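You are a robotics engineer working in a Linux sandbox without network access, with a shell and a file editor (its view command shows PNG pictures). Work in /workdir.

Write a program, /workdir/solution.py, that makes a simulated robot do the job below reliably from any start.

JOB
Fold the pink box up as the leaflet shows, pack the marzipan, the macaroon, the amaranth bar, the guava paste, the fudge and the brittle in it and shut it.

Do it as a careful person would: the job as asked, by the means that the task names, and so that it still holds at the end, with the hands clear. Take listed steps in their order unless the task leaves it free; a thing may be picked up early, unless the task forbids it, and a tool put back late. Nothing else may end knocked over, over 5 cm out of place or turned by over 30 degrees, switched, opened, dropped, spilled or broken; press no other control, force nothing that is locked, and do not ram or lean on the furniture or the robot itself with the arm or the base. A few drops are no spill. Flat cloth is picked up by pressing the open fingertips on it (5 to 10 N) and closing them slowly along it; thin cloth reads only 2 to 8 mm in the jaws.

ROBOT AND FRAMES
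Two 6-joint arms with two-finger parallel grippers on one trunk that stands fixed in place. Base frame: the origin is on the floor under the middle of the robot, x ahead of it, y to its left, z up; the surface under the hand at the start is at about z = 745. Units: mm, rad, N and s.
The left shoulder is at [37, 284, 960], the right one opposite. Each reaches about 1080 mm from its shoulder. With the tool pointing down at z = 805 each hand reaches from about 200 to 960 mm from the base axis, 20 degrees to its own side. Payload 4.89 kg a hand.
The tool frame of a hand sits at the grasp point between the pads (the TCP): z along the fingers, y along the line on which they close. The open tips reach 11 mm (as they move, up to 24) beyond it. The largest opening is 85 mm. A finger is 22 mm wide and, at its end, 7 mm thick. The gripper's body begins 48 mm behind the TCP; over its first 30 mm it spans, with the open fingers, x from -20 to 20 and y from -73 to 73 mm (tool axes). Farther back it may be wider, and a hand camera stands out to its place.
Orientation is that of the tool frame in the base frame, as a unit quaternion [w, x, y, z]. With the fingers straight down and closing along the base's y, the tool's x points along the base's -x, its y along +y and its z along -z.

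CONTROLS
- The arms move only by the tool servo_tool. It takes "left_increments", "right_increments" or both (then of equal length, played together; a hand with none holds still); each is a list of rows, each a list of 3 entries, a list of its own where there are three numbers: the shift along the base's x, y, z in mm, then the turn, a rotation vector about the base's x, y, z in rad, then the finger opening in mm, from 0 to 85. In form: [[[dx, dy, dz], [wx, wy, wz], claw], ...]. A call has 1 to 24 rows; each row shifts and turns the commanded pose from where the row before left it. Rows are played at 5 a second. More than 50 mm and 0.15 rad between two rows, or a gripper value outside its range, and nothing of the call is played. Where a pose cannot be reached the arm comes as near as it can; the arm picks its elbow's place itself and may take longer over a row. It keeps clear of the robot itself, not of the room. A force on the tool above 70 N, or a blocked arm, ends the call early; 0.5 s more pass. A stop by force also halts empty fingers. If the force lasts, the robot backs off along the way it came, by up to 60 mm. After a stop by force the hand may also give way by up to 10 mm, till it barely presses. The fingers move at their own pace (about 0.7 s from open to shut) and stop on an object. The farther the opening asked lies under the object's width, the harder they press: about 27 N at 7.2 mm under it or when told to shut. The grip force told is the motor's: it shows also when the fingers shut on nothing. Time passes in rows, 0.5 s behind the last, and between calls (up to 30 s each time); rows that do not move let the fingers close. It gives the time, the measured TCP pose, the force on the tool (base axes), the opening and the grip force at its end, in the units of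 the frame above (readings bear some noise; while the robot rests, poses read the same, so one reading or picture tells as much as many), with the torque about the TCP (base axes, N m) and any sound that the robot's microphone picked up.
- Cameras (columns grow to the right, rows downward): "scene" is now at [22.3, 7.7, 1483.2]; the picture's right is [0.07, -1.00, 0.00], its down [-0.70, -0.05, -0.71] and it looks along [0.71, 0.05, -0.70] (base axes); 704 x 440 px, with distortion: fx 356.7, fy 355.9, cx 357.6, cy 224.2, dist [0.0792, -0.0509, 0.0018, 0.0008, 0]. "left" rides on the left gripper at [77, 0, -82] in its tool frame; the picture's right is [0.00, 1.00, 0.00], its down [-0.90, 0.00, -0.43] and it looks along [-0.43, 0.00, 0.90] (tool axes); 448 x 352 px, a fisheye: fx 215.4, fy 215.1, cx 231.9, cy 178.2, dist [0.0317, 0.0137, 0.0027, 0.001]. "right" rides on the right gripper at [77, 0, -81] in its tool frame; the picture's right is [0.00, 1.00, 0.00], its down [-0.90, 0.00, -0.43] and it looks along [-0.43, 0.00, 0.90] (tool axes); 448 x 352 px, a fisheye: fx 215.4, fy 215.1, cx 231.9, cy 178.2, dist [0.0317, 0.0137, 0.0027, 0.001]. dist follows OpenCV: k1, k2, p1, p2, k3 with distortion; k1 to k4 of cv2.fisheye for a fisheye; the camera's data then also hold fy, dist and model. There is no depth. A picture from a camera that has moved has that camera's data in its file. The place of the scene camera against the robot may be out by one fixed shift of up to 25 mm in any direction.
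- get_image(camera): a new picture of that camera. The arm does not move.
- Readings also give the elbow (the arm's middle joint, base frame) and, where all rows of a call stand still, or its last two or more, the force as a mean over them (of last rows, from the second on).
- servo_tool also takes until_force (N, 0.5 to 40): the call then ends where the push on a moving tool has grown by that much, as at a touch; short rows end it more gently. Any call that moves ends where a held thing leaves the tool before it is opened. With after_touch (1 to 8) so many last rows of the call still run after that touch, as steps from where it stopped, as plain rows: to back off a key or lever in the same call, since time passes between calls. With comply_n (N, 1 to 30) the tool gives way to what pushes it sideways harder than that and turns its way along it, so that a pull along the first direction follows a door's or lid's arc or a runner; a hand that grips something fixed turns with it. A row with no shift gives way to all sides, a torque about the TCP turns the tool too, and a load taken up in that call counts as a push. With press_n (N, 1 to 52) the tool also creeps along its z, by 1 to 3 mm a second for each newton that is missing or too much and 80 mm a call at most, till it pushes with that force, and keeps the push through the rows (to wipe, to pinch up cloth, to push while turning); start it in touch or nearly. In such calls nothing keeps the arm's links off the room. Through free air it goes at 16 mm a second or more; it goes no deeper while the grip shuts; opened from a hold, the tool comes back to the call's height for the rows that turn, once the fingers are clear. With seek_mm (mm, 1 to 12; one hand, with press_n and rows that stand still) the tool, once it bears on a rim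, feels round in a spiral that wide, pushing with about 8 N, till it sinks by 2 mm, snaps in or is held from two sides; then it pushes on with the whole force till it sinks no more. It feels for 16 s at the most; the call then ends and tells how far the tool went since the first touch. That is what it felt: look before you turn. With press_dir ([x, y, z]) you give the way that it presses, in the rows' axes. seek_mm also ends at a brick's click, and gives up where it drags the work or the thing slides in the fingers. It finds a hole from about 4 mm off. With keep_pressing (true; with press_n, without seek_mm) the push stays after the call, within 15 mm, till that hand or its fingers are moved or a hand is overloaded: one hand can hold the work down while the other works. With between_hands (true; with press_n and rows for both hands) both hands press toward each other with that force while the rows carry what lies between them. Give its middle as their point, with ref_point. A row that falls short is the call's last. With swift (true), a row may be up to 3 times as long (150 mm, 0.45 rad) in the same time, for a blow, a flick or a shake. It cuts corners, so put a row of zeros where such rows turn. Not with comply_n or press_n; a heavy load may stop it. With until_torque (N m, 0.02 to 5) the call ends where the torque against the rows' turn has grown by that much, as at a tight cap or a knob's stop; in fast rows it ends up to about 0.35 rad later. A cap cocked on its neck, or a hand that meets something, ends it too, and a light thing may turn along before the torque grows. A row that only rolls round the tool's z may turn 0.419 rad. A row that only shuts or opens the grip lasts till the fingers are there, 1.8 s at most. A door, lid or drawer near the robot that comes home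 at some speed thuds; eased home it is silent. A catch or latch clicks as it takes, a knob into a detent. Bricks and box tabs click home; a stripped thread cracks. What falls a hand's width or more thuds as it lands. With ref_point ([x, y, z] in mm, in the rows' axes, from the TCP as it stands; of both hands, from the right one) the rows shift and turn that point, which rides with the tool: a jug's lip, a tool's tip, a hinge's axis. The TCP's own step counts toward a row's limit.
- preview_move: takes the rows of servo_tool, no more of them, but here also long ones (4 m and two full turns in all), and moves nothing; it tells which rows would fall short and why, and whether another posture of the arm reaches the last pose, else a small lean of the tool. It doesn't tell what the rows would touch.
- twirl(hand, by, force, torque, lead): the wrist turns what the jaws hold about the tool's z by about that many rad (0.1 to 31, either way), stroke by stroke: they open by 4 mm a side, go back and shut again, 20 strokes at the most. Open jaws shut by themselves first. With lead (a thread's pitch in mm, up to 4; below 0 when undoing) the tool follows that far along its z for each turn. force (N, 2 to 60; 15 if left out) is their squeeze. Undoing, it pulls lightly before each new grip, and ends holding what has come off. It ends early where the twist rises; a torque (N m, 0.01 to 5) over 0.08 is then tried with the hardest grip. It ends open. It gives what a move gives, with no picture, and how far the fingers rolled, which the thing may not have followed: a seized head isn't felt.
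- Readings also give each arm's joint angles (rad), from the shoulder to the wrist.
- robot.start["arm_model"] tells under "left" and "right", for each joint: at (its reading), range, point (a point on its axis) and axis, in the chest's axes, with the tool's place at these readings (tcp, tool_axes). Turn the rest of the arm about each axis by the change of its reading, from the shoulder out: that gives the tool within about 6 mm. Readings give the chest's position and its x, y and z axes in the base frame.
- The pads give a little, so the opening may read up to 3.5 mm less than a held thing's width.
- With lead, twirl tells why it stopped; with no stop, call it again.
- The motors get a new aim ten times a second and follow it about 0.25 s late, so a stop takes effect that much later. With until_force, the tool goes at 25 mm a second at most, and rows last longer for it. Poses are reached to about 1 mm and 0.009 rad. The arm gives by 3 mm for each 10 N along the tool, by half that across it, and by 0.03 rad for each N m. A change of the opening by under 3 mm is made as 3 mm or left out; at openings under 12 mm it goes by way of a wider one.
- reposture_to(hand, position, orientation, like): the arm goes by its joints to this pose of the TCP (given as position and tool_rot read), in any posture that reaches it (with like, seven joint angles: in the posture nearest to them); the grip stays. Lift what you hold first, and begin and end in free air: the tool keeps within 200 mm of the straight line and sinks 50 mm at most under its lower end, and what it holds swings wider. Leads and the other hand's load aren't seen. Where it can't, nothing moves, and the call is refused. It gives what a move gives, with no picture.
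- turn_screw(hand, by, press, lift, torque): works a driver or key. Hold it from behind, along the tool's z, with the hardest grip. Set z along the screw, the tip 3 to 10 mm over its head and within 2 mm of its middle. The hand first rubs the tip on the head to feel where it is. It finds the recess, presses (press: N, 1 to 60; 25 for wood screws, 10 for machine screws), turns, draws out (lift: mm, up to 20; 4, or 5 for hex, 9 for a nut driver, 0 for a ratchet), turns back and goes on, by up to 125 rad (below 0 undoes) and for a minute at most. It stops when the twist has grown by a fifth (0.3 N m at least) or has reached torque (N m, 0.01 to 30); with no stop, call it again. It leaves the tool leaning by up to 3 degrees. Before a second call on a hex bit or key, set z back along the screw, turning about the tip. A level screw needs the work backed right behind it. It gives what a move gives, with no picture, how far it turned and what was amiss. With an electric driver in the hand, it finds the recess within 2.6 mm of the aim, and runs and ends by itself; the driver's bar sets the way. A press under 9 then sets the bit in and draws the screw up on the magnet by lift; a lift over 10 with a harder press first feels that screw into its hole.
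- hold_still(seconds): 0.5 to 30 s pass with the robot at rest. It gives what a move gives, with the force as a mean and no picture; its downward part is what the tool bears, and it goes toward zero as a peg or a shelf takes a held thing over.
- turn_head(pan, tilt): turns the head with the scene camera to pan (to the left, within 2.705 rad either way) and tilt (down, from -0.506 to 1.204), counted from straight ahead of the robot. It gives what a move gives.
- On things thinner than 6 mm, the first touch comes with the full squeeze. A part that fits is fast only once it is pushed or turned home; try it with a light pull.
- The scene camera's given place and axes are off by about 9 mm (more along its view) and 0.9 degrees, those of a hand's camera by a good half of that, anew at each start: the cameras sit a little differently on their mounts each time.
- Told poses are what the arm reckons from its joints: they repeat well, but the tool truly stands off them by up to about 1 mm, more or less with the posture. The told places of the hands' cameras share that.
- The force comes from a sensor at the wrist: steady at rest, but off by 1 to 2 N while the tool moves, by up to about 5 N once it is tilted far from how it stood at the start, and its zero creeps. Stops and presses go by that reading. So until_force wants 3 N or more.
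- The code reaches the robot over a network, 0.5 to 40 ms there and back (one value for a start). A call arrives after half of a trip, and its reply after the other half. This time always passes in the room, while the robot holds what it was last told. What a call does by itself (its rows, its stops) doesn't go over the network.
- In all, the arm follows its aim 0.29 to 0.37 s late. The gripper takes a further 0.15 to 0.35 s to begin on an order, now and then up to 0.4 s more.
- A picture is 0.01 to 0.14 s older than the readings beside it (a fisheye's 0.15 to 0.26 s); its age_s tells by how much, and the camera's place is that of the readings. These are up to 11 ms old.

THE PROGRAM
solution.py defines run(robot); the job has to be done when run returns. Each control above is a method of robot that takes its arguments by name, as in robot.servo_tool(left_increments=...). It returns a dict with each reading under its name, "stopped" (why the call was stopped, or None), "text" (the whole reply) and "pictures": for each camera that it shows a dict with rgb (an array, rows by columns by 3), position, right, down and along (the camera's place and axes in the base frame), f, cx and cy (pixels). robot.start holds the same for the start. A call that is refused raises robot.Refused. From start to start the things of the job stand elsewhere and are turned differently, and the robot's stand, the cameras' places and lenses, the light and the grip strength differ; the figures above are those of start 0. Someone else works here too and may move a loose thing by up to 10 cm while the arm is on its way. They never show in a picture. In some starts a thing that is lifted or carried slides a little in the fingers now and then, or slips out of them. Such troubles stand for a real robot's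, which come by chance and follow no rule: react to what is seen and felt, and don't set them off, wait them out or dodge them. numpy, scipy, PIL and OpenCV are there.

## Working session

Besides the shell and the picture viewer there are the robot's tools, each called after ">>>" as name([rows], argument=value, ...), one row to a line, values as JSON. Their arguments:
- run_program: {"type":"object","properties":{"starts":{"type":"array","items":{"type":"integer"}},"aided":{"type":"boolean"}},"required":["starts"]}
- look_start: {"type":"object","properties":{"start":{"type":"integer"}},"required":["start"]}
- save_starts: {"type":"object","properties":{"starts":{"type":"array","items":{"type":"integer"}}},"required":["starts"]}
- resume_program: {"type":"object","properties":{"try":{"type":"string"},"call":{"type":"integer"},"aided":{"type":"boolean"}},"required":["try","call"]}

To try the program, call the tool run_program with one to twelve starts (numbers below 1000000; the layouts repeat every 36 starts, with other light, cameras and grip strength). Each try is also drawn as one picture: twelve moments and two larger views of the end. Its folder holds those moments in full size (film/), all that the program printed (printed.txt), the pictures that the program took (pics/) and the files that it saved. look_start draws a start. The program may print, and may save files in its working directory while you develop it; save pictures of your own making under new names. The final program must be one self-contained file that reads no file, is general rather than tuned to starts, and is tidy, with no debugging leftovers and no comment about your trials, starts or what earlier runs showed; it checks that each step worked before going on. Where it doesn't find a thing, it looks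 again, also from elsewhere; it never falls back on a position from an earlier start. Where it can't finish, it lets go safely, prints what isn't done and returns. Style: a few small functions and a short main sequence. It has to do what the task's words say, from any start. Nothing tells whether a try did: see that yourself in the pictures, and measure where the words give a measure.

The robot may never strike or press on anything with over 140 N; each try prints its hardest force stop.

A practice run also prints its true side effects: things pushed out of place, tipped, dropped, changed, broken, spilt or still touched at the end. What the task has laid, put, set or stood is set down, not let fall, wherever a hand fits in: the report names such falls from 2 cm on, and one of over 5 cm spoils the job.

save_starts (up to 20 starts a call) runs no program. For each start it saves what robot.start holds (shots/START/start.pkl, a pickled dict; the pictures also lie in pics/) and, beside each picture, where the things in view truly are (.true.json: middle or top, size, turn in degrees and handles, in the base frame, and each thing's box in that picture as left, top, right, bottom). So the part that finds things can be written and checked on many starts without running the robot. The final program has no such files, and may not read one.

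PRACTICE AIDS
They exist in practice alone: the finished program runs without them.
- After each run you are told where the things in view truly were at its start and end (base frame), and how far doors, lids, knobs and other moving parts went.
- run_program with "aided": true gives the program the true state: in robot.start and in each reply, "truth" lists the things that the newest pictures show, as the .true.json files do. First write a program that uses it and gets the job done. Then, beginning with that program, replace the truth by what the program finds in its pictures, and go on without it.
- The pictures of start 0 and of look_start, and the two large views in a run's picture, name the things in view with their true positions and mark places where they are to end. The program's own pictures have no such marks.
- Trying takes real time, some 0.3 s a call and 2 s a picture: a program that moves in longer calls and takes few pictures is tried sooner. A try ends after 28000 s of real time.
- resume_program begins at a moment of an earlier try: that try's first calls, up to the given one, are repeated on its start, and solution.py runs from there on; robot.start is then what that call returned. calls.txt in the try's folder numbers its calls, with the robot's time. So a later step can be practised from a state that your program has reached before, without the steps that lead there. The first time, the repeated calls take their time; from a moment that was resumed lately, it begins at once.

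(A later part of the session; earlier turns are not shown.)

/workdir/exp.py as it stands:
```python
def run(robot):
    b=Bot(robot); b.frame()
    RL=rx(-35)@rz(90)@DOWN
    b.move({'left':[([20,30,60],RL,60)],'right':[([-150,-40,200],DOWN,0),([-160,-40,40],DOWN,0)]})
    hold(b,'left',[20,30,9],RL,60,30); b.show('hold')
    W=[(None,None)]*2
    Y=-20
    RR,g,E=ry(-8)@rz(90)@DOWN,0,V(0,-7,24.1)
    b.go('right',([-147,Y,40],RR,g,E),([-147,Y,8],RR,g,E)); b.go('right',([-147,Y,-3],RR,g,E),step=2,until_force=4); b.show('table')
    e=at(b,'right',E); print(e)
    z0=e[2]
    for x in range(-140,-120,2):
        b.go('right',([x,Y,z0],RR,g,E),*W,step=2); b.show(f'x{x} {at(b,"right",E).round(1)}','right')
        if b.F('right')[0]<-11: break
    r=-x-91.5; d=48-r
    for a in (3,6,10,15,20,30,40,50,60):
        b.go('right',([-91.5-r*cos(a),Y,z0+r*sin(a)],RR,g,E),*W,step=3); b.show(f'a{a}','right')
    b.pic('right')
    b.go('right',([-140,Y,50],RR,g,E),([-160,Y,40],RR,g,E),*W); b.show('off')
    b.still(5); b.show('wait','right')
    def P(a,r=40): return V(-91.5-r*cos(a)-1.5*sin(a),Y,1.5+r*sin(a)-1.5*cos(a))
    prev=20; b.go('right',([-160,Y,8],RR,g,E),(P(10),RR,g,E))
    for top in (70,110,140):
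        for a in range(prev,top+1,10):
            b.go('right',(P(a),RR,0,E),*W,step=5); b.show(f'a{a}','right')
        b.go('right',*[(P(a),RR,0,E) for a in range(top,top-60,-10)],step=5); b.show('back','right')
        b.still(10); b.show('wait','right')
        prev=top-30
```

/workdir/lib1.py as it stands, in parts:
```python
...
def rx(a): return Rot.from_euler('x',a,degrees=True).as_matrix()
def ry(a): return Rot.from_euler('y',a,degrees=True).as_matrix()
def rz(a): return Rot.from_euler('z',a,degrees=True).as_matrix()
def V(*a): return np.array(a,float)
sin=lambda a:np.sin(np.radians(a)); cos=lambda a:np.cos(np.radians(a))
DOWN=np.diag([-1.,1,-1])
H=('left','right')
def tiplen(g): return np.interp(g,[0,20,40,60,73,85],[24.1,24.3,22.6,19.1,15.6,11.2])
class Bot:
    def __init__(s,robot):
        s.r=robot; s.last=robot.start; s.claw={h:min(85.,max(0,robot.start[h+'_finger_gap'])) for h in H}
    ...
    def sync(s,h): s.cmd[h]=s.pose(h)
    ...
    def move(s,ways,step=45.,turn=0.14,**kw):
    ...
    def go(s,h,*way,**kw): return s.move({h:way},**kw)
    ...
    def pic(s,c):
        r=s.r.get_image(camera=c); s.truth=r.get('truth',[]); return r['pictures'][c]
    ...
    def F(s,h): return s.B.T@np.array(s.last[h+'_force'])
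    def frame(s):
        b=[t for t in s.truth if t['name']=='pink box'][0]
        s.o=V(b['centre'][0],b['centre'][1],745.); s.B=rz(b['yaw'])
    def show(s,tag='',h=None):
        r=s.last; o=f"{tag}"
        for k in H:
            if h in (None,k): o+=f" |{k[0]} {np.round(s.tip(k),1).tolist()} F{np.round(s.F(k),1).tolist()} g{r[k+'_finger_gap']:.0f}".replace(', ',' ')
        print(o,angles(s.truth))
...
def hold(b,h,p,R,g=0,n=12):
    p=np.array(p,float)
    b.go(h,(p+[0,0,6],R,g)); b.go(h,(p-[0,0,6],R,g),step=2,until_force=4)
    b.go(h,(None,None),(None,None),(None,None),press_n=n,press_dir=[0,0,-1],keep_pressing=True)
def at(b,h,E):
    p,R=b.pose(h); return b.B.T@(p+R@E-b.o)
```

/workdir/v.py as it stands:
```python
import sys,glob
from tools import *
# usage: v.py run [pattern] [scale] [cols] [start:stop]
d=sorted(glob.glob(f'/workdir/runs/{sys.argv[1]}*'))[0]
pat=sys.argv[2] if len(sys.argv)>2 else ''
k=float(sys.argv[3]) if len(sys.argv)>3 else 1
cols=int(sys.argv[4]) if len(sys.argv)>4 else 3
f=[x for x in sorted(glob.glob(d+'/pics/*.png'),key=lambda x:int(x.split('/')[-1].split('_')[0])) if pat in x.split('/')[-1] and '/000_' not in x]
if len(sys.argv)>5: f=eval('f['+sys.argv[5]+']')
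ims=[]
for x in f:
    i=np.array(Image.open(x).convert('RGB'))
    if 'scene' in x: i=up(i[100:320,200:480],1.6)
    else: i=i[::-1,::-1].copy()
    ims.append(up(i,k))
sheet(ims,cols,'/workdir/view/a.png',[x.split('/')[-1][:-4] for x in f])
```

>>> run_program(starts=[0], aided=true)

```text
start 0: the program ran to its end; ended at 122 s after 56 calls; force stops 0; side effects: sweets box is still touched; picture: runs/008_start0/film.png
truly, at the start (base frame, mm): pink box middle [745.0, 204.0, 746.0], turned -7.0 degrees; marzipan middle [713.0, -93.0, 762.0], turned 10.0 degrees; pink box inside top [746.0, 206.0, 748.0], turned -7.0 degrees; macaroon middle [720.0, -164.0, 764.0], turned 3.0 degrees; amaranth bar middle [791.0, -85.0, 763.0], turned 12.0 degrees; guava paste middle [798.0, -157.0, 763.0], turned 10.0 degrees; fudge middle [868.0, -77.0, 763.0], turned 3.0 degrees; brittle middle [875.0, -149.0, 762.0], turned 12.0 degrees; pink box left side middle [630.0, 218.0, 746.0], turned to 0.0 degrees (shut 90.0, open 0.0); pink box left front ear middle [615.0, 96.0, 746.0], turned to -0.0 degrees (shut 90.0, open 0.0); pink box front wall middle [731.0, 83.0, 746.0], turned to -0.0 degrees (shut 90.0, open 0.0); pink box left back ear middle [644.0, 338.0, 746.0], turned to 0.0 degrees (shut 90.0, open 0.0); pink box wall top middle [728.0, 55.0, 746.0], turned to -0.0 degrees (shut 90.0, open 0.0); pink box inner wall middle [724.0, 27.0, 746.0], turned to 0.0 degrees (shut 90.0, open 0.0); pink box back wall middle [760.0, 325.0, 746.0], turned to -0.0 degrees (shut 90.0, open 0.0); pink box right side middle [861.0, 190.0, 746.0], turned to 0.0 degrees (shut 90.0, open 0.0)
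truly, at the end (base frame, mm): pink box middle [747.0, 204.0, 746.0], turned -7.0 degrees; marzipan middle [713.0, -93.0, 762.0], turned 10.0 degrees; pink box inside top [747.0, 206.0, 748.0], turned -7.0 degrees; macaroon middle [720.0, -164.0, 764.0], turned 3.0 degrees; amaranth bar middle [791.0, -85.0, 763.0], turned 12.0 degrees; guava paste middle [798.0, -157.0, 763.0], turned 10.0 degrees; fudge middle [868.0, -77.0, 763.0], turned 3.0 degrees; brittle middle [875.0, -149.0, 762.0], turned 12.0 degrees; pink box left side middle [631.0, 218.0, 747.0], turned to 0.1 degrees (shut 90.0, open 0.0); pink box back wall middle [761.0, 325.0, 746.0], turned to 0.1 degrees (shut 90.0, open 0.0); pink box right side middle [862.0, 190.0, 747.0], turned to 0.1 degrees (shut 90.0, open 0.0); pink box left front ear middle [616.0, 96.0, 747.0], turned to -0.0 degrees (shut 90.0, open 0.0); pink box right back ear middle [876.0, 311.0, 747.0], turned to 0.1 degrees (shut 90.0, open 0.0); pink box left back ear middle [645.0, 338.0, 747.0], turned to 0.1 degrees (shut 90.0, open 0.0); pink box front wall middle [732.0, 83.0, 746.0], turned to -0.0 degrees (shut 90.0, open 0.0); pink box wall top middle [729.0, 55.0, 747.0], turned to -0.0 degrees (shut 90.0, open 0.0)
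truly, parts that move: pink box left side turns from 90 (shut) to 0 (open) degrees: 0 at the start, 0 to 0.1 on the way, 0.1 at the end; pink box left front ear turns from 90 (shut) to 0 (open) degrees: -0 at the start, -0 to -0 on the way, -0 at the end; pink box front wall turns from 90 (shut) to 0 (open) degrees: -0 at the start, -0 to -0 on the way, -0 at the end; pink box left back ear turns from 90 (shut) to 0 (open) degrees: 0 at the start, 0 to 0.1 on the way, 0.1 at the end; pink box wall top turns from 90 (shut) to 0 (open) degrees: -0 at the start, -0 to -0 on the way, -0 at the end; pink box inner wall turns from 90 (shut) to 0 (open) degrees: 0 at the start, 0 to 0 on the way, 0 at the end; pink box back wall turns from 90 (shut) to 0 (open) degrees: -0 at the start, -0 to 0.1 on the way, 0.1 at the end; pink box right side turns from 90 (shut) to 0 (open) degrees: 0 at the start, 0 to 0.1 on the way, 0.1 at the end
 4.4] g0 box 746 204 y-7 
a3 |r [-128.7 -19.2 3.1] F[-2.3 0.2 2.7] g0 box 746 204 y-7 
a6 |r [-128.2 -19.1 3.7] F[-0.7 0.1 -0.4] g0 box 746 204 y-7 
a10 |r [-128.1 -19.5 6.1] F[-0.2 0.5 -0.3] g0 box 746 204 y-7 
a15 |r [-127.8 -19.2 8.6] F[0.2 0.3 -0.6] g0 box 746 204 y-7 
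a20 |r [-127.0 -19.5 10.8] F[-0.1 0.1 -0.8] g0 box 746 204 y-7 
a30 |r [-124.7 -19.5 15.7] F[-0.1 -0.4 -0.4] g0 box 746 204 y-7 
a40 |r [-121.9 -19.2 19.7] F[0.6 -0.2 -0.2] g0 box 746 204 y-7 
a50 |r [-117.9 -19.6 24.0] F[-0.4 -0.3 -0.7] g0 box 746 204 y-7 
a60 |r [-113.6 -19.0 27.0] F[-0.1 -0.3 -0.4] g0 box 746 204 y-7 
off |l [20.8 30.5 8.2] F[-3.9 -1.7 29.2] g63 |r [-166.4 -19.5 39.1] F[0.3 0.1 -0.5] g0 box 746 204 y-7 
wait |r [-166.3 -19.5 39.1] F[-0.0 0.1 -0.3] g0 box 746 204 y-7 
a20 |r [-136.2 -19.2 12.3] F[-0.4 -0.3 -0.4] g0 box 746 204 y-7 
a30 |r [-133.6 -18.8 19.5] F[0.1 -0.2 -0.4] g0 box 746 204 y-7 
a40 |r [-129.9 -19.5 25.2] F[0.4 -0.1 0.0] g0 box 746 204 y-7 
a50 |r [-125.5 -19.0 29.9] F[-0.1 -0.3 -0.2] g0 box 746 204 y-7 
a60 |r [-119.6 -19.2 34.2] F[-0.1 0.1 -0.7] g0 box 746 204 y-7 
a70 |r [-113.3 -19.5 37.6] F[0.3 -0.3 -0.6] g0 box 746 204 y-7 
back |r [-136.8 -19.0 12.5] F[0.4 0.0 0.2] g0 box 746 204 y-7 
wait |r [-136.2 -19.3 12.5] F[0.6 0.2 -0.1] g0 box 746 204 y-7 
a40 |r [-129.9 -19.1 25.2] F[0.3 -0.5 -0.4] g0 box 746 204 y-7 
a50 |r [-125.1 -19.7 30.0] F[0.3 0.1 -0.7] g0 box 746 204 y-7 
a60 |r [-119.5 -19.9 33.9] F[-0.2 -0.1 -0.4] g0 box 746 204 y-7 
a70 |r [-113.2 -19.5 37.9] F[0.0 -0.2 -0.4] g0 box 746 204 y-7 
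a80 |r [-106.7 -19.6 39.7] F[-0.6 -0.3 -0.7] g0 box 746 204 y-7 
a90 |r [-99.5 -19.2 40.5] F[-0.1 0.1 -0.3] g0 box 746 204 y-7 
a100 |r [-93.0 -19.4 39.9] F[-0.0 0.2 -1.0] g0 box 746 204 y-7 
a110 |r [-85.9 -19.2 38.6] F[-0.3 -0.1 -0.3] g0 box 746 204 y-7 
back |r [-119.6 -19.5 34.9] F[0.7 -0.2 -0.2] g0 box 746 204 y-7 
wait |r [-119.7 -19.5 34.9] F[0.7 -0.1 0.0] g0 box 746 204 y-7 
a80 |r [-106.4 -19.2 39.8] F[-0.4 -0.1 -0.2] g0 box 746 204 y-7 
a90 |r [-99.6 -19.3 40.0] F[-0.1 -0.1 -0.3] g0 box 746 204 y-7 
a100 |r [-92.7 -19.5 39.7] F[-0.2 -0.3 0.0] g0 box 746 204 y-7 
a110 |r [-86.0 -19.0 38.5] F[-0.4 -0.2 -0.2] g0 box 746 204 y-7 
a120 |r [-79.1 -19.1 35.4] F[-0.2 -0.1 -0.1] g0 box 746 204 y-7 
a130 |r [-73.5 -19.6 32.2] F[-0.3 -0.3 -0.2] g0 box 746 204 y-7 
a140 |r [-67.7 -19.5 27.0] F[-0.7 0.0 0.0] g0 box 746 204 y-7 
back |r [-99.1 -19.1 40.4] F[0.0 -0.2 -0.3] g0 box 746 204 y-7 
wait |r [-99.1 -19.2 40.2] F[-0.2 -0.3 -0.3] g0 box 747 204 y-7
```

```bash
cd /workdir; head -14 runs/008_start0/printed.txt | cut -c1-170
```

```text
hold |l [20.4 30.2 8.2] F[-5.2 -2.9 26.4] g63 |r [-161.0 -40.2 40.7] F[0.1 -0.2 -0.1] g0 box 746 204 y-7 
table |l [20.5 30.3 8.2] F[-3.9 -2.5 31.3] g64 |r [-154.6 -20.4 0.5] F[-0.4 0.5 1.2] g0 box 746 204 y-7 
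[-147.65486063  -20.37649811    1.53126894]
x-140 [-140.5  -19.7    1.5] |r [-147.4 -19.7 0.5] F[-1.0 -0.7 1.3] g0 box 746 204 y-7 
x-138 [-138.   -19.     2.4] |r [-144.9 -19.0 1.4] F[-2.1 -0.7 3.0] g0 box 746 204 y-7 
x-136 [-136.1  -19.     3. ] |r [-143.0 -19.0 2.0] F[-2.0 -1.0 2.6] g0 box 746 204 y-7 
x-134 [-134.3  -19.3    3.5] |r [-141.2 -19.3 2.5] F[-2.5 -1.2 3.9] g0 box 746 204 y-7 
x-132 [-132.1  -19.2    3.7] |r [-139.1 -19.3 2.7] F[-2.1 0.1 3.7] g0 box 746 204 y-7 
x-130 [-130.3  -19.3    3.9] |r [-137.2 -19.3 2.9] F[-2.6 0.7 3.8] g0 box 746 204 y-7 
x-128 [-128.   -19.4    4.2] |r [-134.9 -19.4 3.2] F[-2.7 0.4 4.0] g0 box 746 204 y-7 
x-126 [-126.1  -19.     4.1] |r [-133.0 -19.0 3.1] F[-3.1 -0.7 4.6] g0 box 746 204 y-7 
x-124 [-123.7  -19.2    4. ] |r [-130.7 -19.2 3.0] F[-3.2 0.3 4.5] g0 box 746 204 y-7 
x-122 [-122.1  -19.2    4. ] |r [-129.1 -19.2 3.0] F[-3.3 0.2 4.4] g0 box 746 204 y-7 
a3 |r [-128.7 -19.2 3.1] F[-2.3 0.2 2.7] g0 box 746 204 y-7 
```

```bash
cd /workdir; python3 - <<'E'
s=open('exp.py').read()
s=s.replace("RR,g,E=ry(-8)@rz(90)@DOWN,0,V(0,-7,24.1)","RR,g,E=ry(-15)@rz(90)@DOWN,50,V(0,25,21.1)")
s=s.replace("b.go('right',([-140,Y,50],RR,g,E),([-160,Y,40],RR,g,E),*W); b.show('off')","b.go('right',([-140,Y,45],RR,g,E),([-160,Y,70],RR,g,E),*W); b.show('off')\n    RR,g,E=ry(-10)@DOWN,0,V(-11,0,24.1)\n    b.go('right',([-160,Y,70],RR,g,E))")
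s=s.replace("prev=20; b.go('right',([-160,Y,8],RR,g,E),(P(10),RR,g,E))","prev=30; b.go('right',([-160,Y,8],RR,g,E),(P(15),RR,g,E))")
s=s.replace("for a in range(prev,top+1,10):","for a in range(prev,top+1,20):").replace("prev=top-30","prev=top-20").replace("(70,110,140)","(70,110,150)")
open('exp.py','w').write(s)
E
cat lib1.py exp.py > solution.py
```

```text
(no output)
```

>>> run_program(starts=[0], aided=true)

```text
start 0: the program ran to its end; ended at 107 s after 42 calls; force stops 0; side effects: sweets box is still touched; picture: runs/009_start0/film.png
truly, at the start (base frame, mm): pink box middle [745.0, 204.0, 746.0], turned -7.0 degrees; marzipan middle [713.0, -93.0, 762.0], turned 10.0 degrees; pink box inside top [746.0, 206.0, 748.0], turned -7.0 degrees; macaroon middle [720.0, -164.0, 764.0], turned 3.0 degrees; amaranth bar middle [791.0, -85.0, 763.0], turned 12.0 degrees; guava paste middle [798.0, -157.0, 763.0], turned 10.0 degrees; fudge middle [868.0, -77.0, 763.0], turned 3.0 degrees; brittle middle [875.0, -149.0, 762.0], turned 12.0 degrees; pink box left side middle [630.0, 218.0, 746.0], turned to 0.0 degrees (shut 90.0, open 0.0); pink box left front ear middle [615.0, 96.0, 746.0], turned to -0.0 degrees (shut 90.0, open 0.0); pink box front wall middle [731.0, 83.0, 746.0], turned to -0.0 degrees (shut 90.0, open 0.0); pink box left back ear middle [644.0, 338.0, 746.0], turned to 0.0 degrees (shut 90.0, open 0.0); pink box wall top middle [728.0, 55.0, 746.0], turned to -0.0 degrees (shut 90.0, open 0.0); pink box inner wall middle [724.0, 27.0, 746.0], turned to 0.0 degrees (shut 90.0, open 0.0); pink box back wall middle [760.0, 325.0, 746.0], turned to -0.0 degrees (shut 90.0, open 0.0); pink box right side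 middle [861.0, 190.0, 746.0], turned to 0.0 degrees (shut 90.0, open 0.0)
truly, at the end (base frame, mm): pink box middle [749.0, 205.0, 746.0], turned -7.0 degrees; marzipan middle [713.0, -93.0, 762.0], turned 10.0 degrees; pink box inside top [749.0, 206.0, 748.0], turned -7.0 degrees; macaroon middle [720.0, -164.0, 764.0], turned 3.0 degrees; amaranth bar middle [791.0, -85.0, 763.0], turned 12.0 degrees; guava paste middle [798.0, -157.0, 763.0], turned 10.0 degrees; fudge middle [868.0, -77.0, 763.0], turned 3.0 degrees; brittle middle [875.0, -149.0, 762.0], turned 12.0 degrees; pink box left side middle [633.0, 218.0, 747.0], turned to 0.1 degrees (shut 90.0, open 0.0); pink box back wall middle [763.0, 326.0, 746.0], turned to 0.1 degrees (shut 90.0, open 0.0); pink box right side middle [865.0, 191.0, 747.0], turned to 0.1 degrees (shut 90.0, open 0.0); pink box left front ear middle [619.0, 96.0, 747.0], turned to -0.0 degrees (shut 90.0, open 0.0); pink box right back ear middle [878.0, 312.0, 747.0], turned to 0.1 degrees (shut 90.0, open 0.0); pink box left back ear middle [647.0, 338.0, 747.0], turned to 0.1 degrees (shut 90.0, open 0.0); pink box front wall middle [735.0, 84.0, 747.0], turned to 0.0 degrees (shut 90.0, open 0.0); pink box wall top middle [732.0, 55.0, 747.0], turned to -0.0 degrees (shut 90.0, open 0.0)
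truly, parts that move: pink box left side turns from 90 (shut) to 0 (open) degrees: 0 at the start, 0 to 9.7 on the way, 0.1 at the end; pink box left front ear turns from 90 (shut) to 0 (open) degrees: -0 at the start, -0 to -0 on the way, -0 at the end; pink box front wall turns from 90 (shut) to 0 (open) degrees: -0 at the start, -0 to 0.1 on the way, 0 at the end; pink box left back ear turns from 90 (shut) to 0 (open) degrees: 0 at the start, 0 to 0.1 on the way, 0.1 at the end; pink box wall top turns from 90 (shut) to 0 (open) degrees: -0 at the start, -0 to -0 on the way, -0 at the end; pink box inner wall turns from 90 (shut) to 0 (open) degrees: 0 at the start, 0 to 0 on the way, 0 at the end; pink box back wall turns from 90 (shut) to 0 (open) degrees: -0 at the start, -0 to 0.1 on the way, 0.1 at the end; pink box right side turns from 90 (shut) to 0 (open) degrees: 0 at the start, 0 to 0.1 on the way, 0.1 at the end
9] F[-0.1 -0.1 -0.2] g0 box 745 204 y-7 
table |l [20.9 30.5 8.2] F[-3.5 -2.7 31.2] g64 |r [-123.8 -20.8 8.2] F[-0.4 0.5 1.3] g50 box 746 204 y-7 
[-147.91990098  -20.84708894    1.45197631]
x-140 [-140.   -19.8    1.4] |r [-115.9 -19.7 8.1] F[-0.4 -0.1 0.9] g50 box 746 204 y-7 
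x-138 [-139.3  -19.9    1.2] |r [-115.2 -19.9 7.9] F[-2.9 -1.2 0.8] g50 box 746 204 y-7 
x-136 [-138.8  -19.7    1.2] |r [-114.7 -19.6 7.9] F[-7.2 -3.1 1.8] g51 box 746 204 y-7 
x-134 [-138.3  -19.7    1.3] |r [-114.2 -19.6 8.1] F[-9.2 -3.3 0.6] g52 box 746 204 y-7 
x-132 [-137.3  -19.6    1.2] |r [-113.2 -19.5 7.9] F[-11.3 -2.0 0.7] g52 box 747 204 y-7 
a3 |r [-112.4 -19.5 8.7] F[-10.2 -3.6 -0.6] g52 box 747 204 y-7 ls=1 
a6 |r [-112.2 -19.5 10.6] F[-9.4 -3.2 -1.6] g52 box 748 204 y-7 ls=3 
a10 |r [-111.7 -19.5 13.2] F[-9.4 -0.6 -2.0] g52 box 748 204 y-7 ls=6 
a15 |r [-110.7 -19.3 16.4] F[-10.2 -3.3 -2.5] g52 box 748 204 y-7 ls=10 
a20 |r [-105.2 -19.7 21.5] F[-0.2 -0.2 -0.2] g50 box 748 204 y-7 
a30 |r [-102.5 -19.4 28.2] F[0.3 0.0 -0.5] g50 box 748 204 y-7 
a40 |r [-98.2 -19.0 33.9] F[0.3 -0.4 -1.1] g50 box 748 204 y-7 
a50 |r [-93.3 -19.3 38.8] F[0.1 -0.1 -0.5] g50 box 749 204 y-7 
a60 |r [-87.5 -19.5 42.7] F[0.3 -0.6 -0.7] g50 box 749 204 y-7 
off |l [22.1 31.4 8.0] F[-1.4 -1.2 30.3] g64 |r [-136.0 -19.4 76.3] F[0.3 -0.1 -0.9] g50 box 749 204 y-7 
wait |r [-170.6 -19.7 67.9] F[0.0 -0.4 -0.1] g0 box 749 204 y-7 
a30 |r [-138.0 -19.5 18.1] F[0.5 0.1 -0.9] g0 box 749 204 y-7 
a50 |r [-129.4 -19.3 29.3] F[0.0 -0.4 -0.2] g0 box 749 204 y-7 
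a70 |r [-117.4 -19.4 36.7] F[-0.1 -0.3 -0.6] g0 box 749 204 y-7 
back |r [-140.2 -19.7 12.2] F[0.3 -0.2 0.3] g0 box 749 205 y-7 
wait |r [-140.1 -19.8 12.3] F[0.2 -0.2 0.2] g0 box 749 205 y-7 
a50 |r [-129.7 -20.2 29.3] F[0.3 0.1 -0.5] g0 box 749 205 y-7 
a70 |r [-117.3 -20.0 36.9] F[0.3 -0.1 -0.4] g0 box 749 205 y-7 
a90 |r [-104.1 -20.0 40.1] F[0.1 -0.4 -0.4] g0 box 749 205 y-7 
a110 |r [-90.0 -20.2 38.1] F[-0.0 0.1 -0.5] g0 box 749 205 y-7 
back |r [-123.3 -20.0 34.6] F[0.4 -0.2 0.0] g0 box 749 205 y-7 
wait |r [-123.3 -20.1 34.4] F[0.4 -0.3 -0.1] g0 box 749 205 y-7 
a90 |r [-104.6 -20.2 40.4] F[-0.2 0.1 -0.2] g0 box 749 205 y-7 
a110 |r [-90.2 -20.6 38.3] F[0.0 -0.4 -0.4] g0 box 749 205 y-7 
a130 |r [-77.7 -20.6 31.8] F[0.2 -0.2 0.0] g0 box 749 205 y-7 
a150 |r [-68.5 -20.5 21.6] F[-0.7 0.0 0.1] g0 box 749 205 y-7 
back |r [-96.7 -20.6 40.4] F[0.3 -0.3 -0.5] g0 box 749 205 y-7 
wait |r [-96.7 -20.6 40.3] F[0.3 -0.3 -0.4] g0 box 749 205 y-7
```

```bash
cd /workdir; python3 - <<'E'
s=open('exp.py').read()
s=s.replace("ry(-15)@rz(90)@DOWN,50","ry(-6)@rz(90)@DOWN,50").replace("RL,60,30)","RL,60,40)").replace("<-11: break","<-20: break").replace("range(-140,-120,2)","range(-138,-110,3)")
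s=s.replace("b.go('right',([-91.5-r*cos(a),Y,z0+r*sin(a)],RR,g,E),*W,step=3); b.show(f'a{a}','right')","b.go('right',([-91.5-48*cos(a)+d*cos(a)**2,Y,z0+48*sin(a)],RR,g,E),*W,step=3); b.show(f'a{a}','right')\n        if a>10 and b.F('right')[0]>-1: return")
open('exp.py','w').write(s)
E
cat lib1.py exp.py > solution.py
```

```text
(no output)
```

>>> run_program(starts=[0], aided=true)

```text
start 0: the program ran to its end; ended at 37 s after 20 calls; force stops 0; side effects: sweets box is still touched; picture: runs/010_start0/film.png
truly, at the start (base frame, mm): pink box middle [745.0, 204.0, 746.0], turned -7.0 degrees; marzipan middle [713.0, -93.0, 762.0], turned 10.0 degrees; pink box inside top [746.0, 206.0, 748.0], turned -7.0 degrees; macaroon middle [720.0, -164.0, 764.0], turned 3.0 degrees; amaranth bar middle [791.0, -85.0, 763.0], turned 12.0 degrees; guava paste middle [798.0, -157.0, 763.0], turned 10.0 degrees; fudge middle [868.0, -77.0, 763.0], turned 3.0 degrees; brittle middle [875.0, -149.0, 762.0], turned 12.0 degrees; pink box left side middle [630.0, 218.0, 746.0], turned to 0.0 degrees (shut 90.0, open 0.0); pink box left front ear middle [615.0, 96.0, 746.0], turned to -0.0 degrees (shut 90.0, open 0.0); pink box front wall middle [731.0, 83.0, 746.0], turned to -0.0 degrees (shut 90.0, open 0.0); pink box left back ear middle [644.0, 338.0, 746.0], turned to 0.0 degrees (shut 90.0, open 0.0); pink box wall top middle [728.0, 55.0, 746.0], turned to -0.0 degrees (shut 90.0, open 0.0); pink box inner wall middle [724.0, 27.0, 746.0], turned to 0.0 degrees (shut 90.0, open 0.0); pink box back wall middle [760.0, 325.0, 746.0], turned to -0.0 degrees (shut 90.0, open 0.0); pink box right side middle [861.0, 190.0, 746.0],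 turned to 0.0 degrees (shut 90.0, open 0.0)
truly, at the end (base frame, mm): pink box middle [756.0, 205.0, 746.0], turned -6.0 degrees; marzipan middle [713.0, -93.0, 762.0], turned 10.0 degrees; pink box inside top [756.0, 207.0, 748.0], turned -6.0 degrees; macaroon middle [720.0, -164.0, 764.0], turned 3.0 degrees; amaranth bar middle [791.0, -85.0, 763.0], turned 12.0 degrees; guava paste middle [798.0, -157.0, 763.0], turned 10.0 degrees; fudge middle [868.0, -77.0, 763.0], turned 3.0 degrees; brittle middle [875.0, -149.0, 762.0], turned 12.0 degrees; pink box left side middle [640.0, 217.0, 749.0], turned to 6.7 degrees (shut 90.0, open 0.0); pink box back wall middle [768.0, 326.0, 746.0], turned to 0.2 degrees (shut 90.0, open 0.0); pink box right side middle [872.0, 193.0, 746.0], turned to 0.1 degrees (shut 90.0, open 0.0); pink box left front ear middle [628.0, 95.0, 749.0], turned to -0.0 degrees (shut 90.0, open 0.0); pink box right back ear middle [884.0, 314.0, 747.0], turned to 0.2 degrees (shut 90.0, open 0.0); pink box left back ear middle [652.0, 337.0, 749.0], turned to 0.1 degrees (shut 90.0, open 0.0); pink box front wall middle [744.0, 84.0, 747.0], turned to 0.3 degrees (shut 90.0, open 0.0); pink box wall top middle [741.0, 56.0, 747.0], turned to -0.0 degrees (shut 90.0, open 0.0)
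truly, parts that move: pink box left side turns from 90 (shut) to 0 (open) degrees: 0 at the start, 0 to 26.2 on the way, 6.7 at the end; pink box left front ear turns from 90 (shut) to 0 (open) degrees: -0 at the start, -0 to -0 on the way, -0 at the end; pink box front wall turns from 90 (shut) to 0 (open) degrees: -0 at the start, -0 to 0.3 on the way, 0.3 at the end; pink box left back ear turns from 90 (shut) to 0 (open) degrees: 0 at the start, 0 to 0.1 on the way, 0.1 at the end; pink box wall top turns from 90 (shut) to 0 (open) degrees: -0 at the start, -0 to -0 on the way, -0 at the end; pink box inner wall turns from 90 (shut) to 0 (open) degrees: 0 at the start, 0 to 0 on the way, 0 at the end; pink box back wall turns from 90 (shut) to 0 (open) degrees: -0 at the start, -0 to 0.2 on the way, 0.2 at the end; pink box right side turns from 90 (shut) to 0 (open) degrees: 0 at the start, 0 to 0.1 on the way, 0.1 at the end
hold |l [20.8 30.3 8.1] F[-4.9 -2.2 31.9] g63 |r [-161.2 -40.3 40.9] F[-0.1 -0.0 -0.1] g0 box 745 204 y-7 
table |l [21.1 30.4 8.0] F[-4.9 -3.4 39.4] g64 |r [-121.9 -20.0 3.3] F[0.3 0.6 1.6] g50 box 746 204 y-7 
[-146.70115628  -19.98672804    0.46419149]
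x-138 [-139.5  -20.4    0.4] |r [-114.7 -20.4 3.3] F[-4.3 -0.8 1.4] g51 box 746 204 y-7 
x-135 [-138.6  -20.5   -0. ] |r [-113.8 -20.5 3.0] F[-8.2 0.5 2.1] g52 box 746 204 y-7 
x-132 [-137.   -20.6    0.2] |r [-112.2 -20.5 3.2] F[-12.6 -2.5 1.1] g53 box 747 204 y-7 
x-129 [-134.5  -20.7   -0.2] |r [-109.7 -20.4 2.9] F[-15.3 -2.4 1.7] g53 box 749 204 y-6 
x-126 [-132.6  -20.4   -0. ] |r [-107.8 -20.2 3.1] F[-16.2 -2.7 1.3] g54 box 751 205 y-6 
x-123 [-130.5  -20.4   -0.2] |r [-105.7 -20.2 2.8] F[-19.5 -2.4 1.7] g54 box 752 205 y-6 
x-120 [-127.9  -20.4   -0.2] |r [-103.0 -20.1 2.9] F[-21.1 -3.7 2.2] g54 box 755 205 y-6 
a3 |r [-103.0 -20.2 4.4] F[-20.5 -2.1 -0.1] g54 box 755 205 y-6 ls=2 
a6 |r [-102.3 -20.2 6.9] F[-18.8 -3.7 -0.4] g54 box 755 205 y-6 ls=5 
a10 |r [-102.2 -20.3 10.1] F[-18.1 -0.8 -0.5] g54 box 756 205 y-6 ls=8 
a15 |r [-101.3 -19.9 14.3] F[-15.8 -2.7 -1.8] g53 box 756 205 y-6 ls=13 
a20 |r [-100.6 -20.0 17.6] F[-14.5 -1.8 -1.5] g53 box 756 205 y-6 ls=17 
a30 |r [-97.6 -20.1 26.1] F[-9.2 -0.5 -0.5] g52 box 756 205 y-6 ls=26 
a40 |r [-92.2 -20.4 34.2] F[-0.2 0.1 -0.6] g50 box 756 205 y-6 ls=7
```

```bash
cd /workdir
cat > steps.py <<'E'
W=[(None,None)]*2
def pressing(b,h,way,n,d,step=2.0,**kw):
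    return b.go(h,*way,step=step,press_n=n,press_dir=(b.B@np.array(d,float)).tolist(),**kw)
def lift_edge(b,h,hinge,d,r,R,g,E,n,top,rise=2.5):
    """hinge: point on the crease, d: inward direction"""
    hinge=np.array(hinge,float); d=np.array(d,float); up=V(0,0,1)
    p=hinge-d*(r+7)
    b.go(h,(p+up*30,R,g,E),(p+up*6,R,g,E)); b.go(h,(p-up*4,R,g,E),step=2,until_force=4)
    z0=at(b,h,E)[2]; p[2]=z0
    b.go(h,(p+d*5,R,g,E),step=3)
    pressing(b,h,[(None,None)]*4,n,d); b.show('edge '+str(at(b,h,E).round(1)))
    p0=p+d*5
    angs=np.linspace(0,top,int(np.radians(top)*r/rise)+1)[1:]
    pressing(b,h,[(p0+d*r*(1-cos(a))+up*r*sin(a),R,g,E) for a in angs],n,d,step=10); b.show('lifted '+str(at(b,h,E).round(1)))
    b.sync(h)
def side(b,s,Y=25,over=112):
    R=ry(8*s)@rz(-90)@DOWN; g=40; E=V(0,s*g/2,22.6); d=V(-s,0,0); hinge=V(s*91.5,Y,0); up=V(0,0,1)
    b.go('left',(hinge-d*55+up*80,R,g,E))
    lift_edge(b,'left',hinge,d,47.8,R,g,E,13,45)
    b.go('left',(hinge-d*45+up*40,R,g,E),(hinge-d*58+up*35,R,g,E),(hinge-d*56+up*6,R,g,E),step=10); b.show('released')
    way=[]
    for a in np.arange(20,over+1,6.): 
        if a<=82: way.append((hinge-d*(47.8*cos(a)+1.5*sin(a))+up*(47.8*sin(a)-10),R,g,E))
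    for a in np.linspace(88,over,5): way.append((hinge-d*(38*cos(a)+1.5*sin(a))+up*(1.5+38*sin(a)-1.5*cos(a)),R,g,E))
    b.go('left',*way,*W); b.show('over')
    b.go('left',(hinge-d*12+up*40,R,g,E),(hinge-d*12+up*80,R,g,E),step=10); b.show('free')
def ear(b,h,sx,sy,R,over=112,r=42,z=18,rad=9):
    c=V(sx*91.5,sy*93.2,z)
    def P(a):
        u=V(-sx*sin(a),sy*cos(a),0); nrm=V(sx*cos(a),sy*sin(a),0)
        Rt=R(a) if callable(R) else R
        off=1.5+11*abs(nrm@Rt[:,0])+9*abs(nrm@Rt[:,1])
        return (c+u*r+nrm*off,Rt,0)
    p,R0,_=P(-18)
    b.go(h,(p+V(0,0,60),R0,0),(p,R0,0))
    b.go(h,*[P(a) for a in np.linspace(-10,over,16)],*W); b.show('ear over',h)
    p,R1,_=P(70)
    b.go(h,P(95),P(80),(p,R1,0),(p+V(0,0,60),R1,0)); b.show('ear free',h)
E
cat > exp.py <<'E'
def run(robot):
    b=Bot(robot); b.frame()
    RH=rx(35)@rz(90)@DOWN
    b.move({'left':[([0,120,150],rz(-90)@DOWN,40)],'right':[([0,-150,200],RH,0),([0,-10,50],RH,0)]})
    hold(b,'right',[0,-10,9],RH,0,30); b.show('hold')
    side(b,-1); b.pic('right'); b.pic('scene')
    side(b,1); b.pic('right'); b.pic('scene')
    b.frame()
    ear(b,'left',-1,1,rz(-90)@DOWN); ear(b,'left',1,1,rz(-90)@DOWN)
    b.go('left',([0,120,150],rz(-90)@DOWN,0))
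    b.pic('right'); b.pic('left'); b.pic('scene'); b.show('end')
E
cat lib1.py steps.py exp.py > solution.py
```

```text
(no output)
```

>>> run_program(starts=[0], aided=true)

```text
start 0: the program ran to its end; ended at 66 s after 36 calls; force stops 0; side effects: sweets box is still touched; picture: runs/011_start0/film.png
truly, at the start (base frame, mm): pink box middle [745.0, 204.0, 746.0], turned -7.0 degrees; marzipan middle [713.0, -93.0, 762.0], turned 10.0 degrees; pink box inside top [746.0, 206.0, 748.0], turned -7.0 degrees; macaroon middle [720.0, -164.0, 764.0], turned 3.0 degrees; amaranth bar middle [791.0, -85.0, 763.0], turned 12.0 degrees; guava paste middle [798.0, -157.0, 763.0], turned 10.0 degrees; fudge middle [868.0, -77.0, 763.0], turned 3.0 degrees; brittle middle [875.0, -149.0, 762.0], turned 12.0 degrees; pink box left side middle [630.0, 218.0, 746.0], turned to 0.0 degrees (shut 90.0, open 0.0); pink box left front ear middle [615.0, 96.0, 746.0], turned to -0.0 degrees (shut 90.0, open 0.0); pink box front wall middle [731.0, 83.0, 746.0], turned to -0.0 degrees (shut 90.0, open 0.0); pink box left back ear middle [644.0, 338.0, 746.0], turned to 0.0 degrees (shut 90.0, open 0.0); pink box wall top middle [728.0, 55.0, 746.0], turned to -0.0 degrees (shut 90.0, open 0.0); pink box inner wall middle [724.0, 27.0, 746.0], turned to 0.0 degrees (shut 90.0, open 0.0); pink box back wall middle [760.0, 325.0, 746.0], turned to -0.0 degrees (shut 90.0, open 0.0); pink box right side middle [861.0, 190.0, 746.0], turned to 0.0 degrees (shut 90.0, open 0.0)
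truly, at the end (base frame, mm): pink box middle [748.0, 204.0, 746.0], turned -7.0 degrees; marzipan middle [713.0, -93.0, 762.0], turned 10.0 degrees; pink box inside top [748.0, 206.0, 748.0], turned -7.0 degrees; amaranth bar middle [791.0, -85.0, 763.0], turned 12.0 degrees; guava paste middle [798.0, -157.0, 763.0], turned 10.0 degrees; fudge middle [868.0, -77.0, 763.0], turned 3.0 degrees; brittle middle [875.0, -149.0, 762.0], turned 12.0 degrees; pink box front wall middle [733.0, 83.0, 746.0], turned to 0.0 degrees (shut 90.0, open 0.0); pink box left side middle [632.0, 218.0, 748.0], turned to 2.4 degrees (shut 90.0, open 0.0); pink box right side middle [864.0, 190.0, 748.0], turned to 3.1 degrees (shut 90.0, open 0.0); pink box wall top middle [730.0, 55.0, 747.0], turned to -0.0 degrees (shut 90.0, open 0.0); pink box back wall middle [763.0, 325.0, 746.0], turned to 0.1 degrees (shut 90.0, open 0.0); pink box left front ear middle [618.0, 97.0, 748.0], turned to -0.0 degrees (shut 90.0, open 0.0); pink box right front ear middle [849.0, 69.0, 748.0], turned to 0.0 degrees (shut 90.0, open 0.0); pink box inner wall middle [726.0, 27.0, 747.0], turned to -0.0 degrees (shut 90.0, open 0.0); pink box left back ear middle [647.0, 339.0, 748.0], turned to 0.0 degrees (shut 90.0, open 0.0)
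truly, parts that move: pink box left side turns from 90 (shut) to 0 (open) degrees: 0 at the start, 0 to 2.4 on the way, 2.4 at the end; pink box left front ear turns from 90 (shut) to 0 (open) degrees: -0 at the start, -0 to -0 on the way, -0 at the end; pink box front wall turns from 90 (shut) to 0 (open) degrees: -0 at the start, -0 to -0 on the way, 0 at the end; pink box left back ear turns from 90 (shut) to 0 (open) degrees: 0 at the start, 0 to 0 on the way, 0 at the end; pink box wall top turns from 90 (shut) to 0 (open) degrees: -0 at the start, -0 to -0 on the way, -0 at the end; pink box inner wall turns from 90 (shut) to 0 (open) degrees: 0 at the start, 0 to 0 on the way, -0 at the end; pink box back wall turns from 90 (shut) to 0 (open) degrees: -0 at the start, -0 to 0.1 on the way, 0.1 at the end; pink box right side turns from 90 (shut) to 0 (open) degrees: 0 at the start, 0 to 3.1 on the way, 3.1 at the end
hold |l [-0.7 120.2 150.6] F[-0.1 -0.6 -0.4] g40 |r [-0.1 -9.6 8.9] F[-4.7 -1.0 26.6] g0 box 746 204 y-7 
edge [-138.9   25.7    0.2] |l [-119.1 25.7 3.2] F[-7.3 -0.7 0.5] g42 |r [0.7 -9.7 9.0] F[-3.5 -0.0 29.9] g0 box 746 204 y-7 
lifted [-108.3   25.2   33.9] |l [-88.5 25.2 36.8] F[-0.8 0.3 -1.1] g40 |r [2.2 -9.4 9.1] F[0.6 1.5 29.2] g0 box 748 204 y-7 ls=2 
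released |l [-127.6 25.5 9.0] F[-1.1 0.4 -0.2] g40 |r [2.2 -9.4 9.1] F[0.8 1.3 29.2] g0 box 748 204 y-7 ls=2 
over |l [-58.7 25.6 40.3] F[-1.3 0.4 0.1] g40 |r [2.2 -9.4 9.1] F[0.9 1.4 29.5] g0 box 748 204 y-7 ls=2 
free |l [-83.5 25.1 82.3] F[-0.5 -0.1 -1.3] g40 |r [2.3 -9.4 9.1] F[1.1 1.6 29.1] g0 box 748 204 y-7 ls=2 
edge [142.1  24.7   0.9] |l [122.3 24.8 3.8] F[11.4 -0.9 -0.6] g42 |r [2.2 -9.2 9.1] F[-0.5 -1.3 30.0] g0 box 748 204 y-7 ls=2 rs=1 
lifted [115.   24.8  34.3] |l [95.2 24.9 37.1] F[1.0 -0.2 -0.7] g40 |r [2.0 -9.1 9.1] F[0.4 1.7 29.3] g0 box 748 204 y-7 ls=2 rs=3 
released |l [127.4 24.1 8.2] F[0.8 -0.2 -0.2] g40 |r [2.0 -9.1 9.1] F[0.1 1.4 29.3] g0 box 748 204 y-7 ls=2 rs=3 
over |l [59.1 24.4 39.8] F[0.9 -0.1 0.0] g40 |r [2.0 -9.1 9.1] F[0.1 1.3 29.4] g0 box 748 204 y-7 ls=2 rs=3 
free |l [83.2 24.2 82.7] F[0.7 0.4 -1.0] g40 |r [2.0 -9.1 9.1] F[0.3 1.6 29.6] g0 box 748 204 y-7 ls=2 rs=3 
ear over |l [-47.5 90.4 17.0] F[0.9 0.8 -0.2] g0 box 748 204 y-7 ls=2 rs=3 
ear free |l [-58.1 121.0 77.1] F[-0.0 0.1 -0.5] g0 box 748 204 y-7 ls=2 rs=3 
ear over |l [46.2 90.4 17.2] F[0.4 0.5 0.0] g0 box 748 204 y-7 ls=2 rs=3 
ear free |l [56.2 120.4 77.6] F[0.0 0.0 -0.7] g0 box 748 204 y-7 ls=2 rs=3 
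end |l [-0.2 119.0 149.3] F[-0.2 -0.2 -0.6] g0 |r [-0.9 -9.4 9.1] F[0.4 1.8 29.2] g0 box 748 204 y-7 ls=2 rs=3
```

```bash
cd /workdir; python3 - <<'E'
s=open('lib1.py').read()
s=s.replace("H=('left','right')","H=('left','right')\n_log=open('log.txt','w')\ndef print(*a): _log.write(' '.join(map(str,a))+'\\n'); _log.flush()")
open('lib1.py','w').write(s)
s=open('steps.py').read()
s=s.replace("[(None,None)]*4,n,d)","[(None,None)]*10,n,d)")
s=s.replace("""    pressing(b,h,[(p0+d*r*(1-cos(a))+up*r*sin(a),R,g,E) for a in angs],n,d,step=10); b.show('lifted '+str(at(b,h,E).round(1)))
""","""    for part in np.array_split(angs,5):
        pressing(b,h,[(p0+d*r*(1-cos(a))+up*r*sin(a),R,g,E) for a in part],n,d,step=10); b.show('lifted '+str(at(b,h,E).round(1)),h)
""").replace("rise=2.5","rise=2.0").replace("R,g,E,13,45","R,g,E,15,45").replace("ry(8*s)@rz(-90)@DOWN; g=40; E=V(0,s*g/2,22.6)","ry(5*s)@rz(-90)@DOWN; g=60; E=V(0,s*g/2,19.1)")
open('steps.py','w').write(s)
E
sed -i 's/RH,0,30)/RH,0,35)/' exp.py; cat lib1.py steps.py exp.py > solution.py; cat > L <<'E'
#!/bin/bash
# L [run] : print log of the newest (or given) run
d=$(ls -d /workdir/runs/${1}* | sort -V | tail -1); f=$(find $d -name log.txt | head -1); cat $f; tail -5 $d/printed.txt
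E
chmod +x L
```

```text
(no output)
```

>>> run_program(starts=[0], aided=true)

```text
start 0: the program ran to its end; ended at 75 s after 44 calls; force stops 0; side effects: sweets box is still touched; picture: runs/012_start0/film.png
truly, at the start (base frame, mm): pink box middle [745.0, 204.0, 746.0], turned -7.0 degrees; marzipan middle [713.0, -93.0, 762.0], turned 10.0 degrees; pink box inside top [746.0, 206.0, 748.0], turned -7.0 degrees; macaroon middle [720.0, -164.0, 764.0], turned 3.0 degrees; amaranth bar middle [791.0, -85.0, 763.0], turned 12.0 degrees; guava paste middle [798.0, -157.0, 763.0], turned 10.0 degrees; fudge middle [868.0, -77.0, 763.0], turned 3.0 degrees; brittle middle [875.0, -149.0, 762.0], turned 12.0 degrees; pink box left side middle [630.0, 218.0, 746.0], turned to 0.0 degrees (shut 90.0, open 0.0); pink box left front ear middle [615.0, 96.0, 746.0], turned to -0.0 degrees (shut 90.0, open 0.0); pink box front wall middle [731.0, 83.0, 746.0], turned to -0.0 degrees (shut 90.0, open 0.0); pink box left back ear middle [644.0, 338.0, 746.0], turned to 0.0 degrees (shut 90.0, open 0.0); pink box wall top middle [728.0, 55.0, 746.0], turned to -0.0 degrees (shut 90.0, open 0.0); pink box inner wall middle [724.0, 27.0, 746.0], turned to 0.0 degrees (shut 90.0, open 0.0); pink box back wall middle [760.0, 325.0, 746.0], turned to -0.0 degrees (shut 90.0, open 0.0); pink box right side middle [861.0, 190.0, 746.0], turned to 0.0 degrees (shut 90.0, open 0.0)
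truly, at the end (base frame, mm): pink box middle [748.0, 204.0, 746.0], turned -7.0 degrees; marzipan middle [713.0, -93.0, 762.0], turned 10.0 degrees; pink box inside top [748.0, 206.0, 748.0], turned -7.0 degrees; amaranth bar middle [791.0, -85.0, 763.0], turned 12.0 degrees; guava paste middle [798.0, -157.0, 763.0], turned 10.0 degrees; fudge middle [868.0, -77.0, 763.0], turned 3.0 degrees; brittle middle [875.0, -149.0, 762.0], turned 12.0 degrees; pink box front wall middle [734.0, 83.0, 747.0], turned to 0.0 degrees (shut 90.0, open 0.0); pink box left side middle [638.0, 217.0, 763.0], turned to 40.7 degrees (shut 90.0, open 0.0); pink box right side middle [857.0, 191.0, 763.0], turned to 42.6 degrees (shut 90.0, open 0.0); pink box wall top middle [731.0, 55.0, 747.0], turned to -0.0 degrees (shut 90.0, open 0.0); pink box left front ear middle [624.0, 95.0, 763.0], turned to 0.1 degrees (shut 90.0, open 0.0); pink box back wall middle [762.0, 325.0, 747.0], turned to 0.3 degrees (shut 90.0, open 0.0); pink box right front ear middle [843.0, 69.0, 763.0], turned to 0.1 degrees (shut 90.0, open 0.0); pink box inner wall middle [727.0, 27.0, 747.0], turned to -0.0 degrees (shut 90.0, open 0.0); pink box left back ear middle [652.0, 337.0, 762.0], turned to -1.5 degrees (shut 90.0, open 0.0)
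truly, parts that move: pink box left side turns from 90 (shut) to 0 (open) degrees: 0 at the start, 0 to 106.2 on the way, 40.7 at the end; pink box left front ear turns from 90 (shut) to 0 (open) degrees: -0 at the start, -0 to 0.1 on the way, 0.1 at the end; pink box front wall turns from 90 (shut) to 0 (open) degrees: -0 at the start, -0 to -0 on the way, 0 at the end; pink box left back ear turns from 90 (shut) to 0 (open) degrees: 0 at the start, -2 to 0 on the way, -1.5 at the end; pink box wall top turns from 90 (shut) to 0 (open) degrees: -0 at the start, -0 to -0 on the way, -0 at the end; pink box inner wall turns from 90 (shut) to 0 (open) degrees: 0 at the start, 0 to 0 on the way, -0 at the end; pink box back wall turns from 90 (shut) to 0 (open) degrees: -0 at the start, -0 to 0.3 on the way, 0.3 at the end; pink box right side turns from 90 (shut) to 0 (open) degrees: 0 at the start, 0 to 109.9 on the way, 42.6 at the end
```

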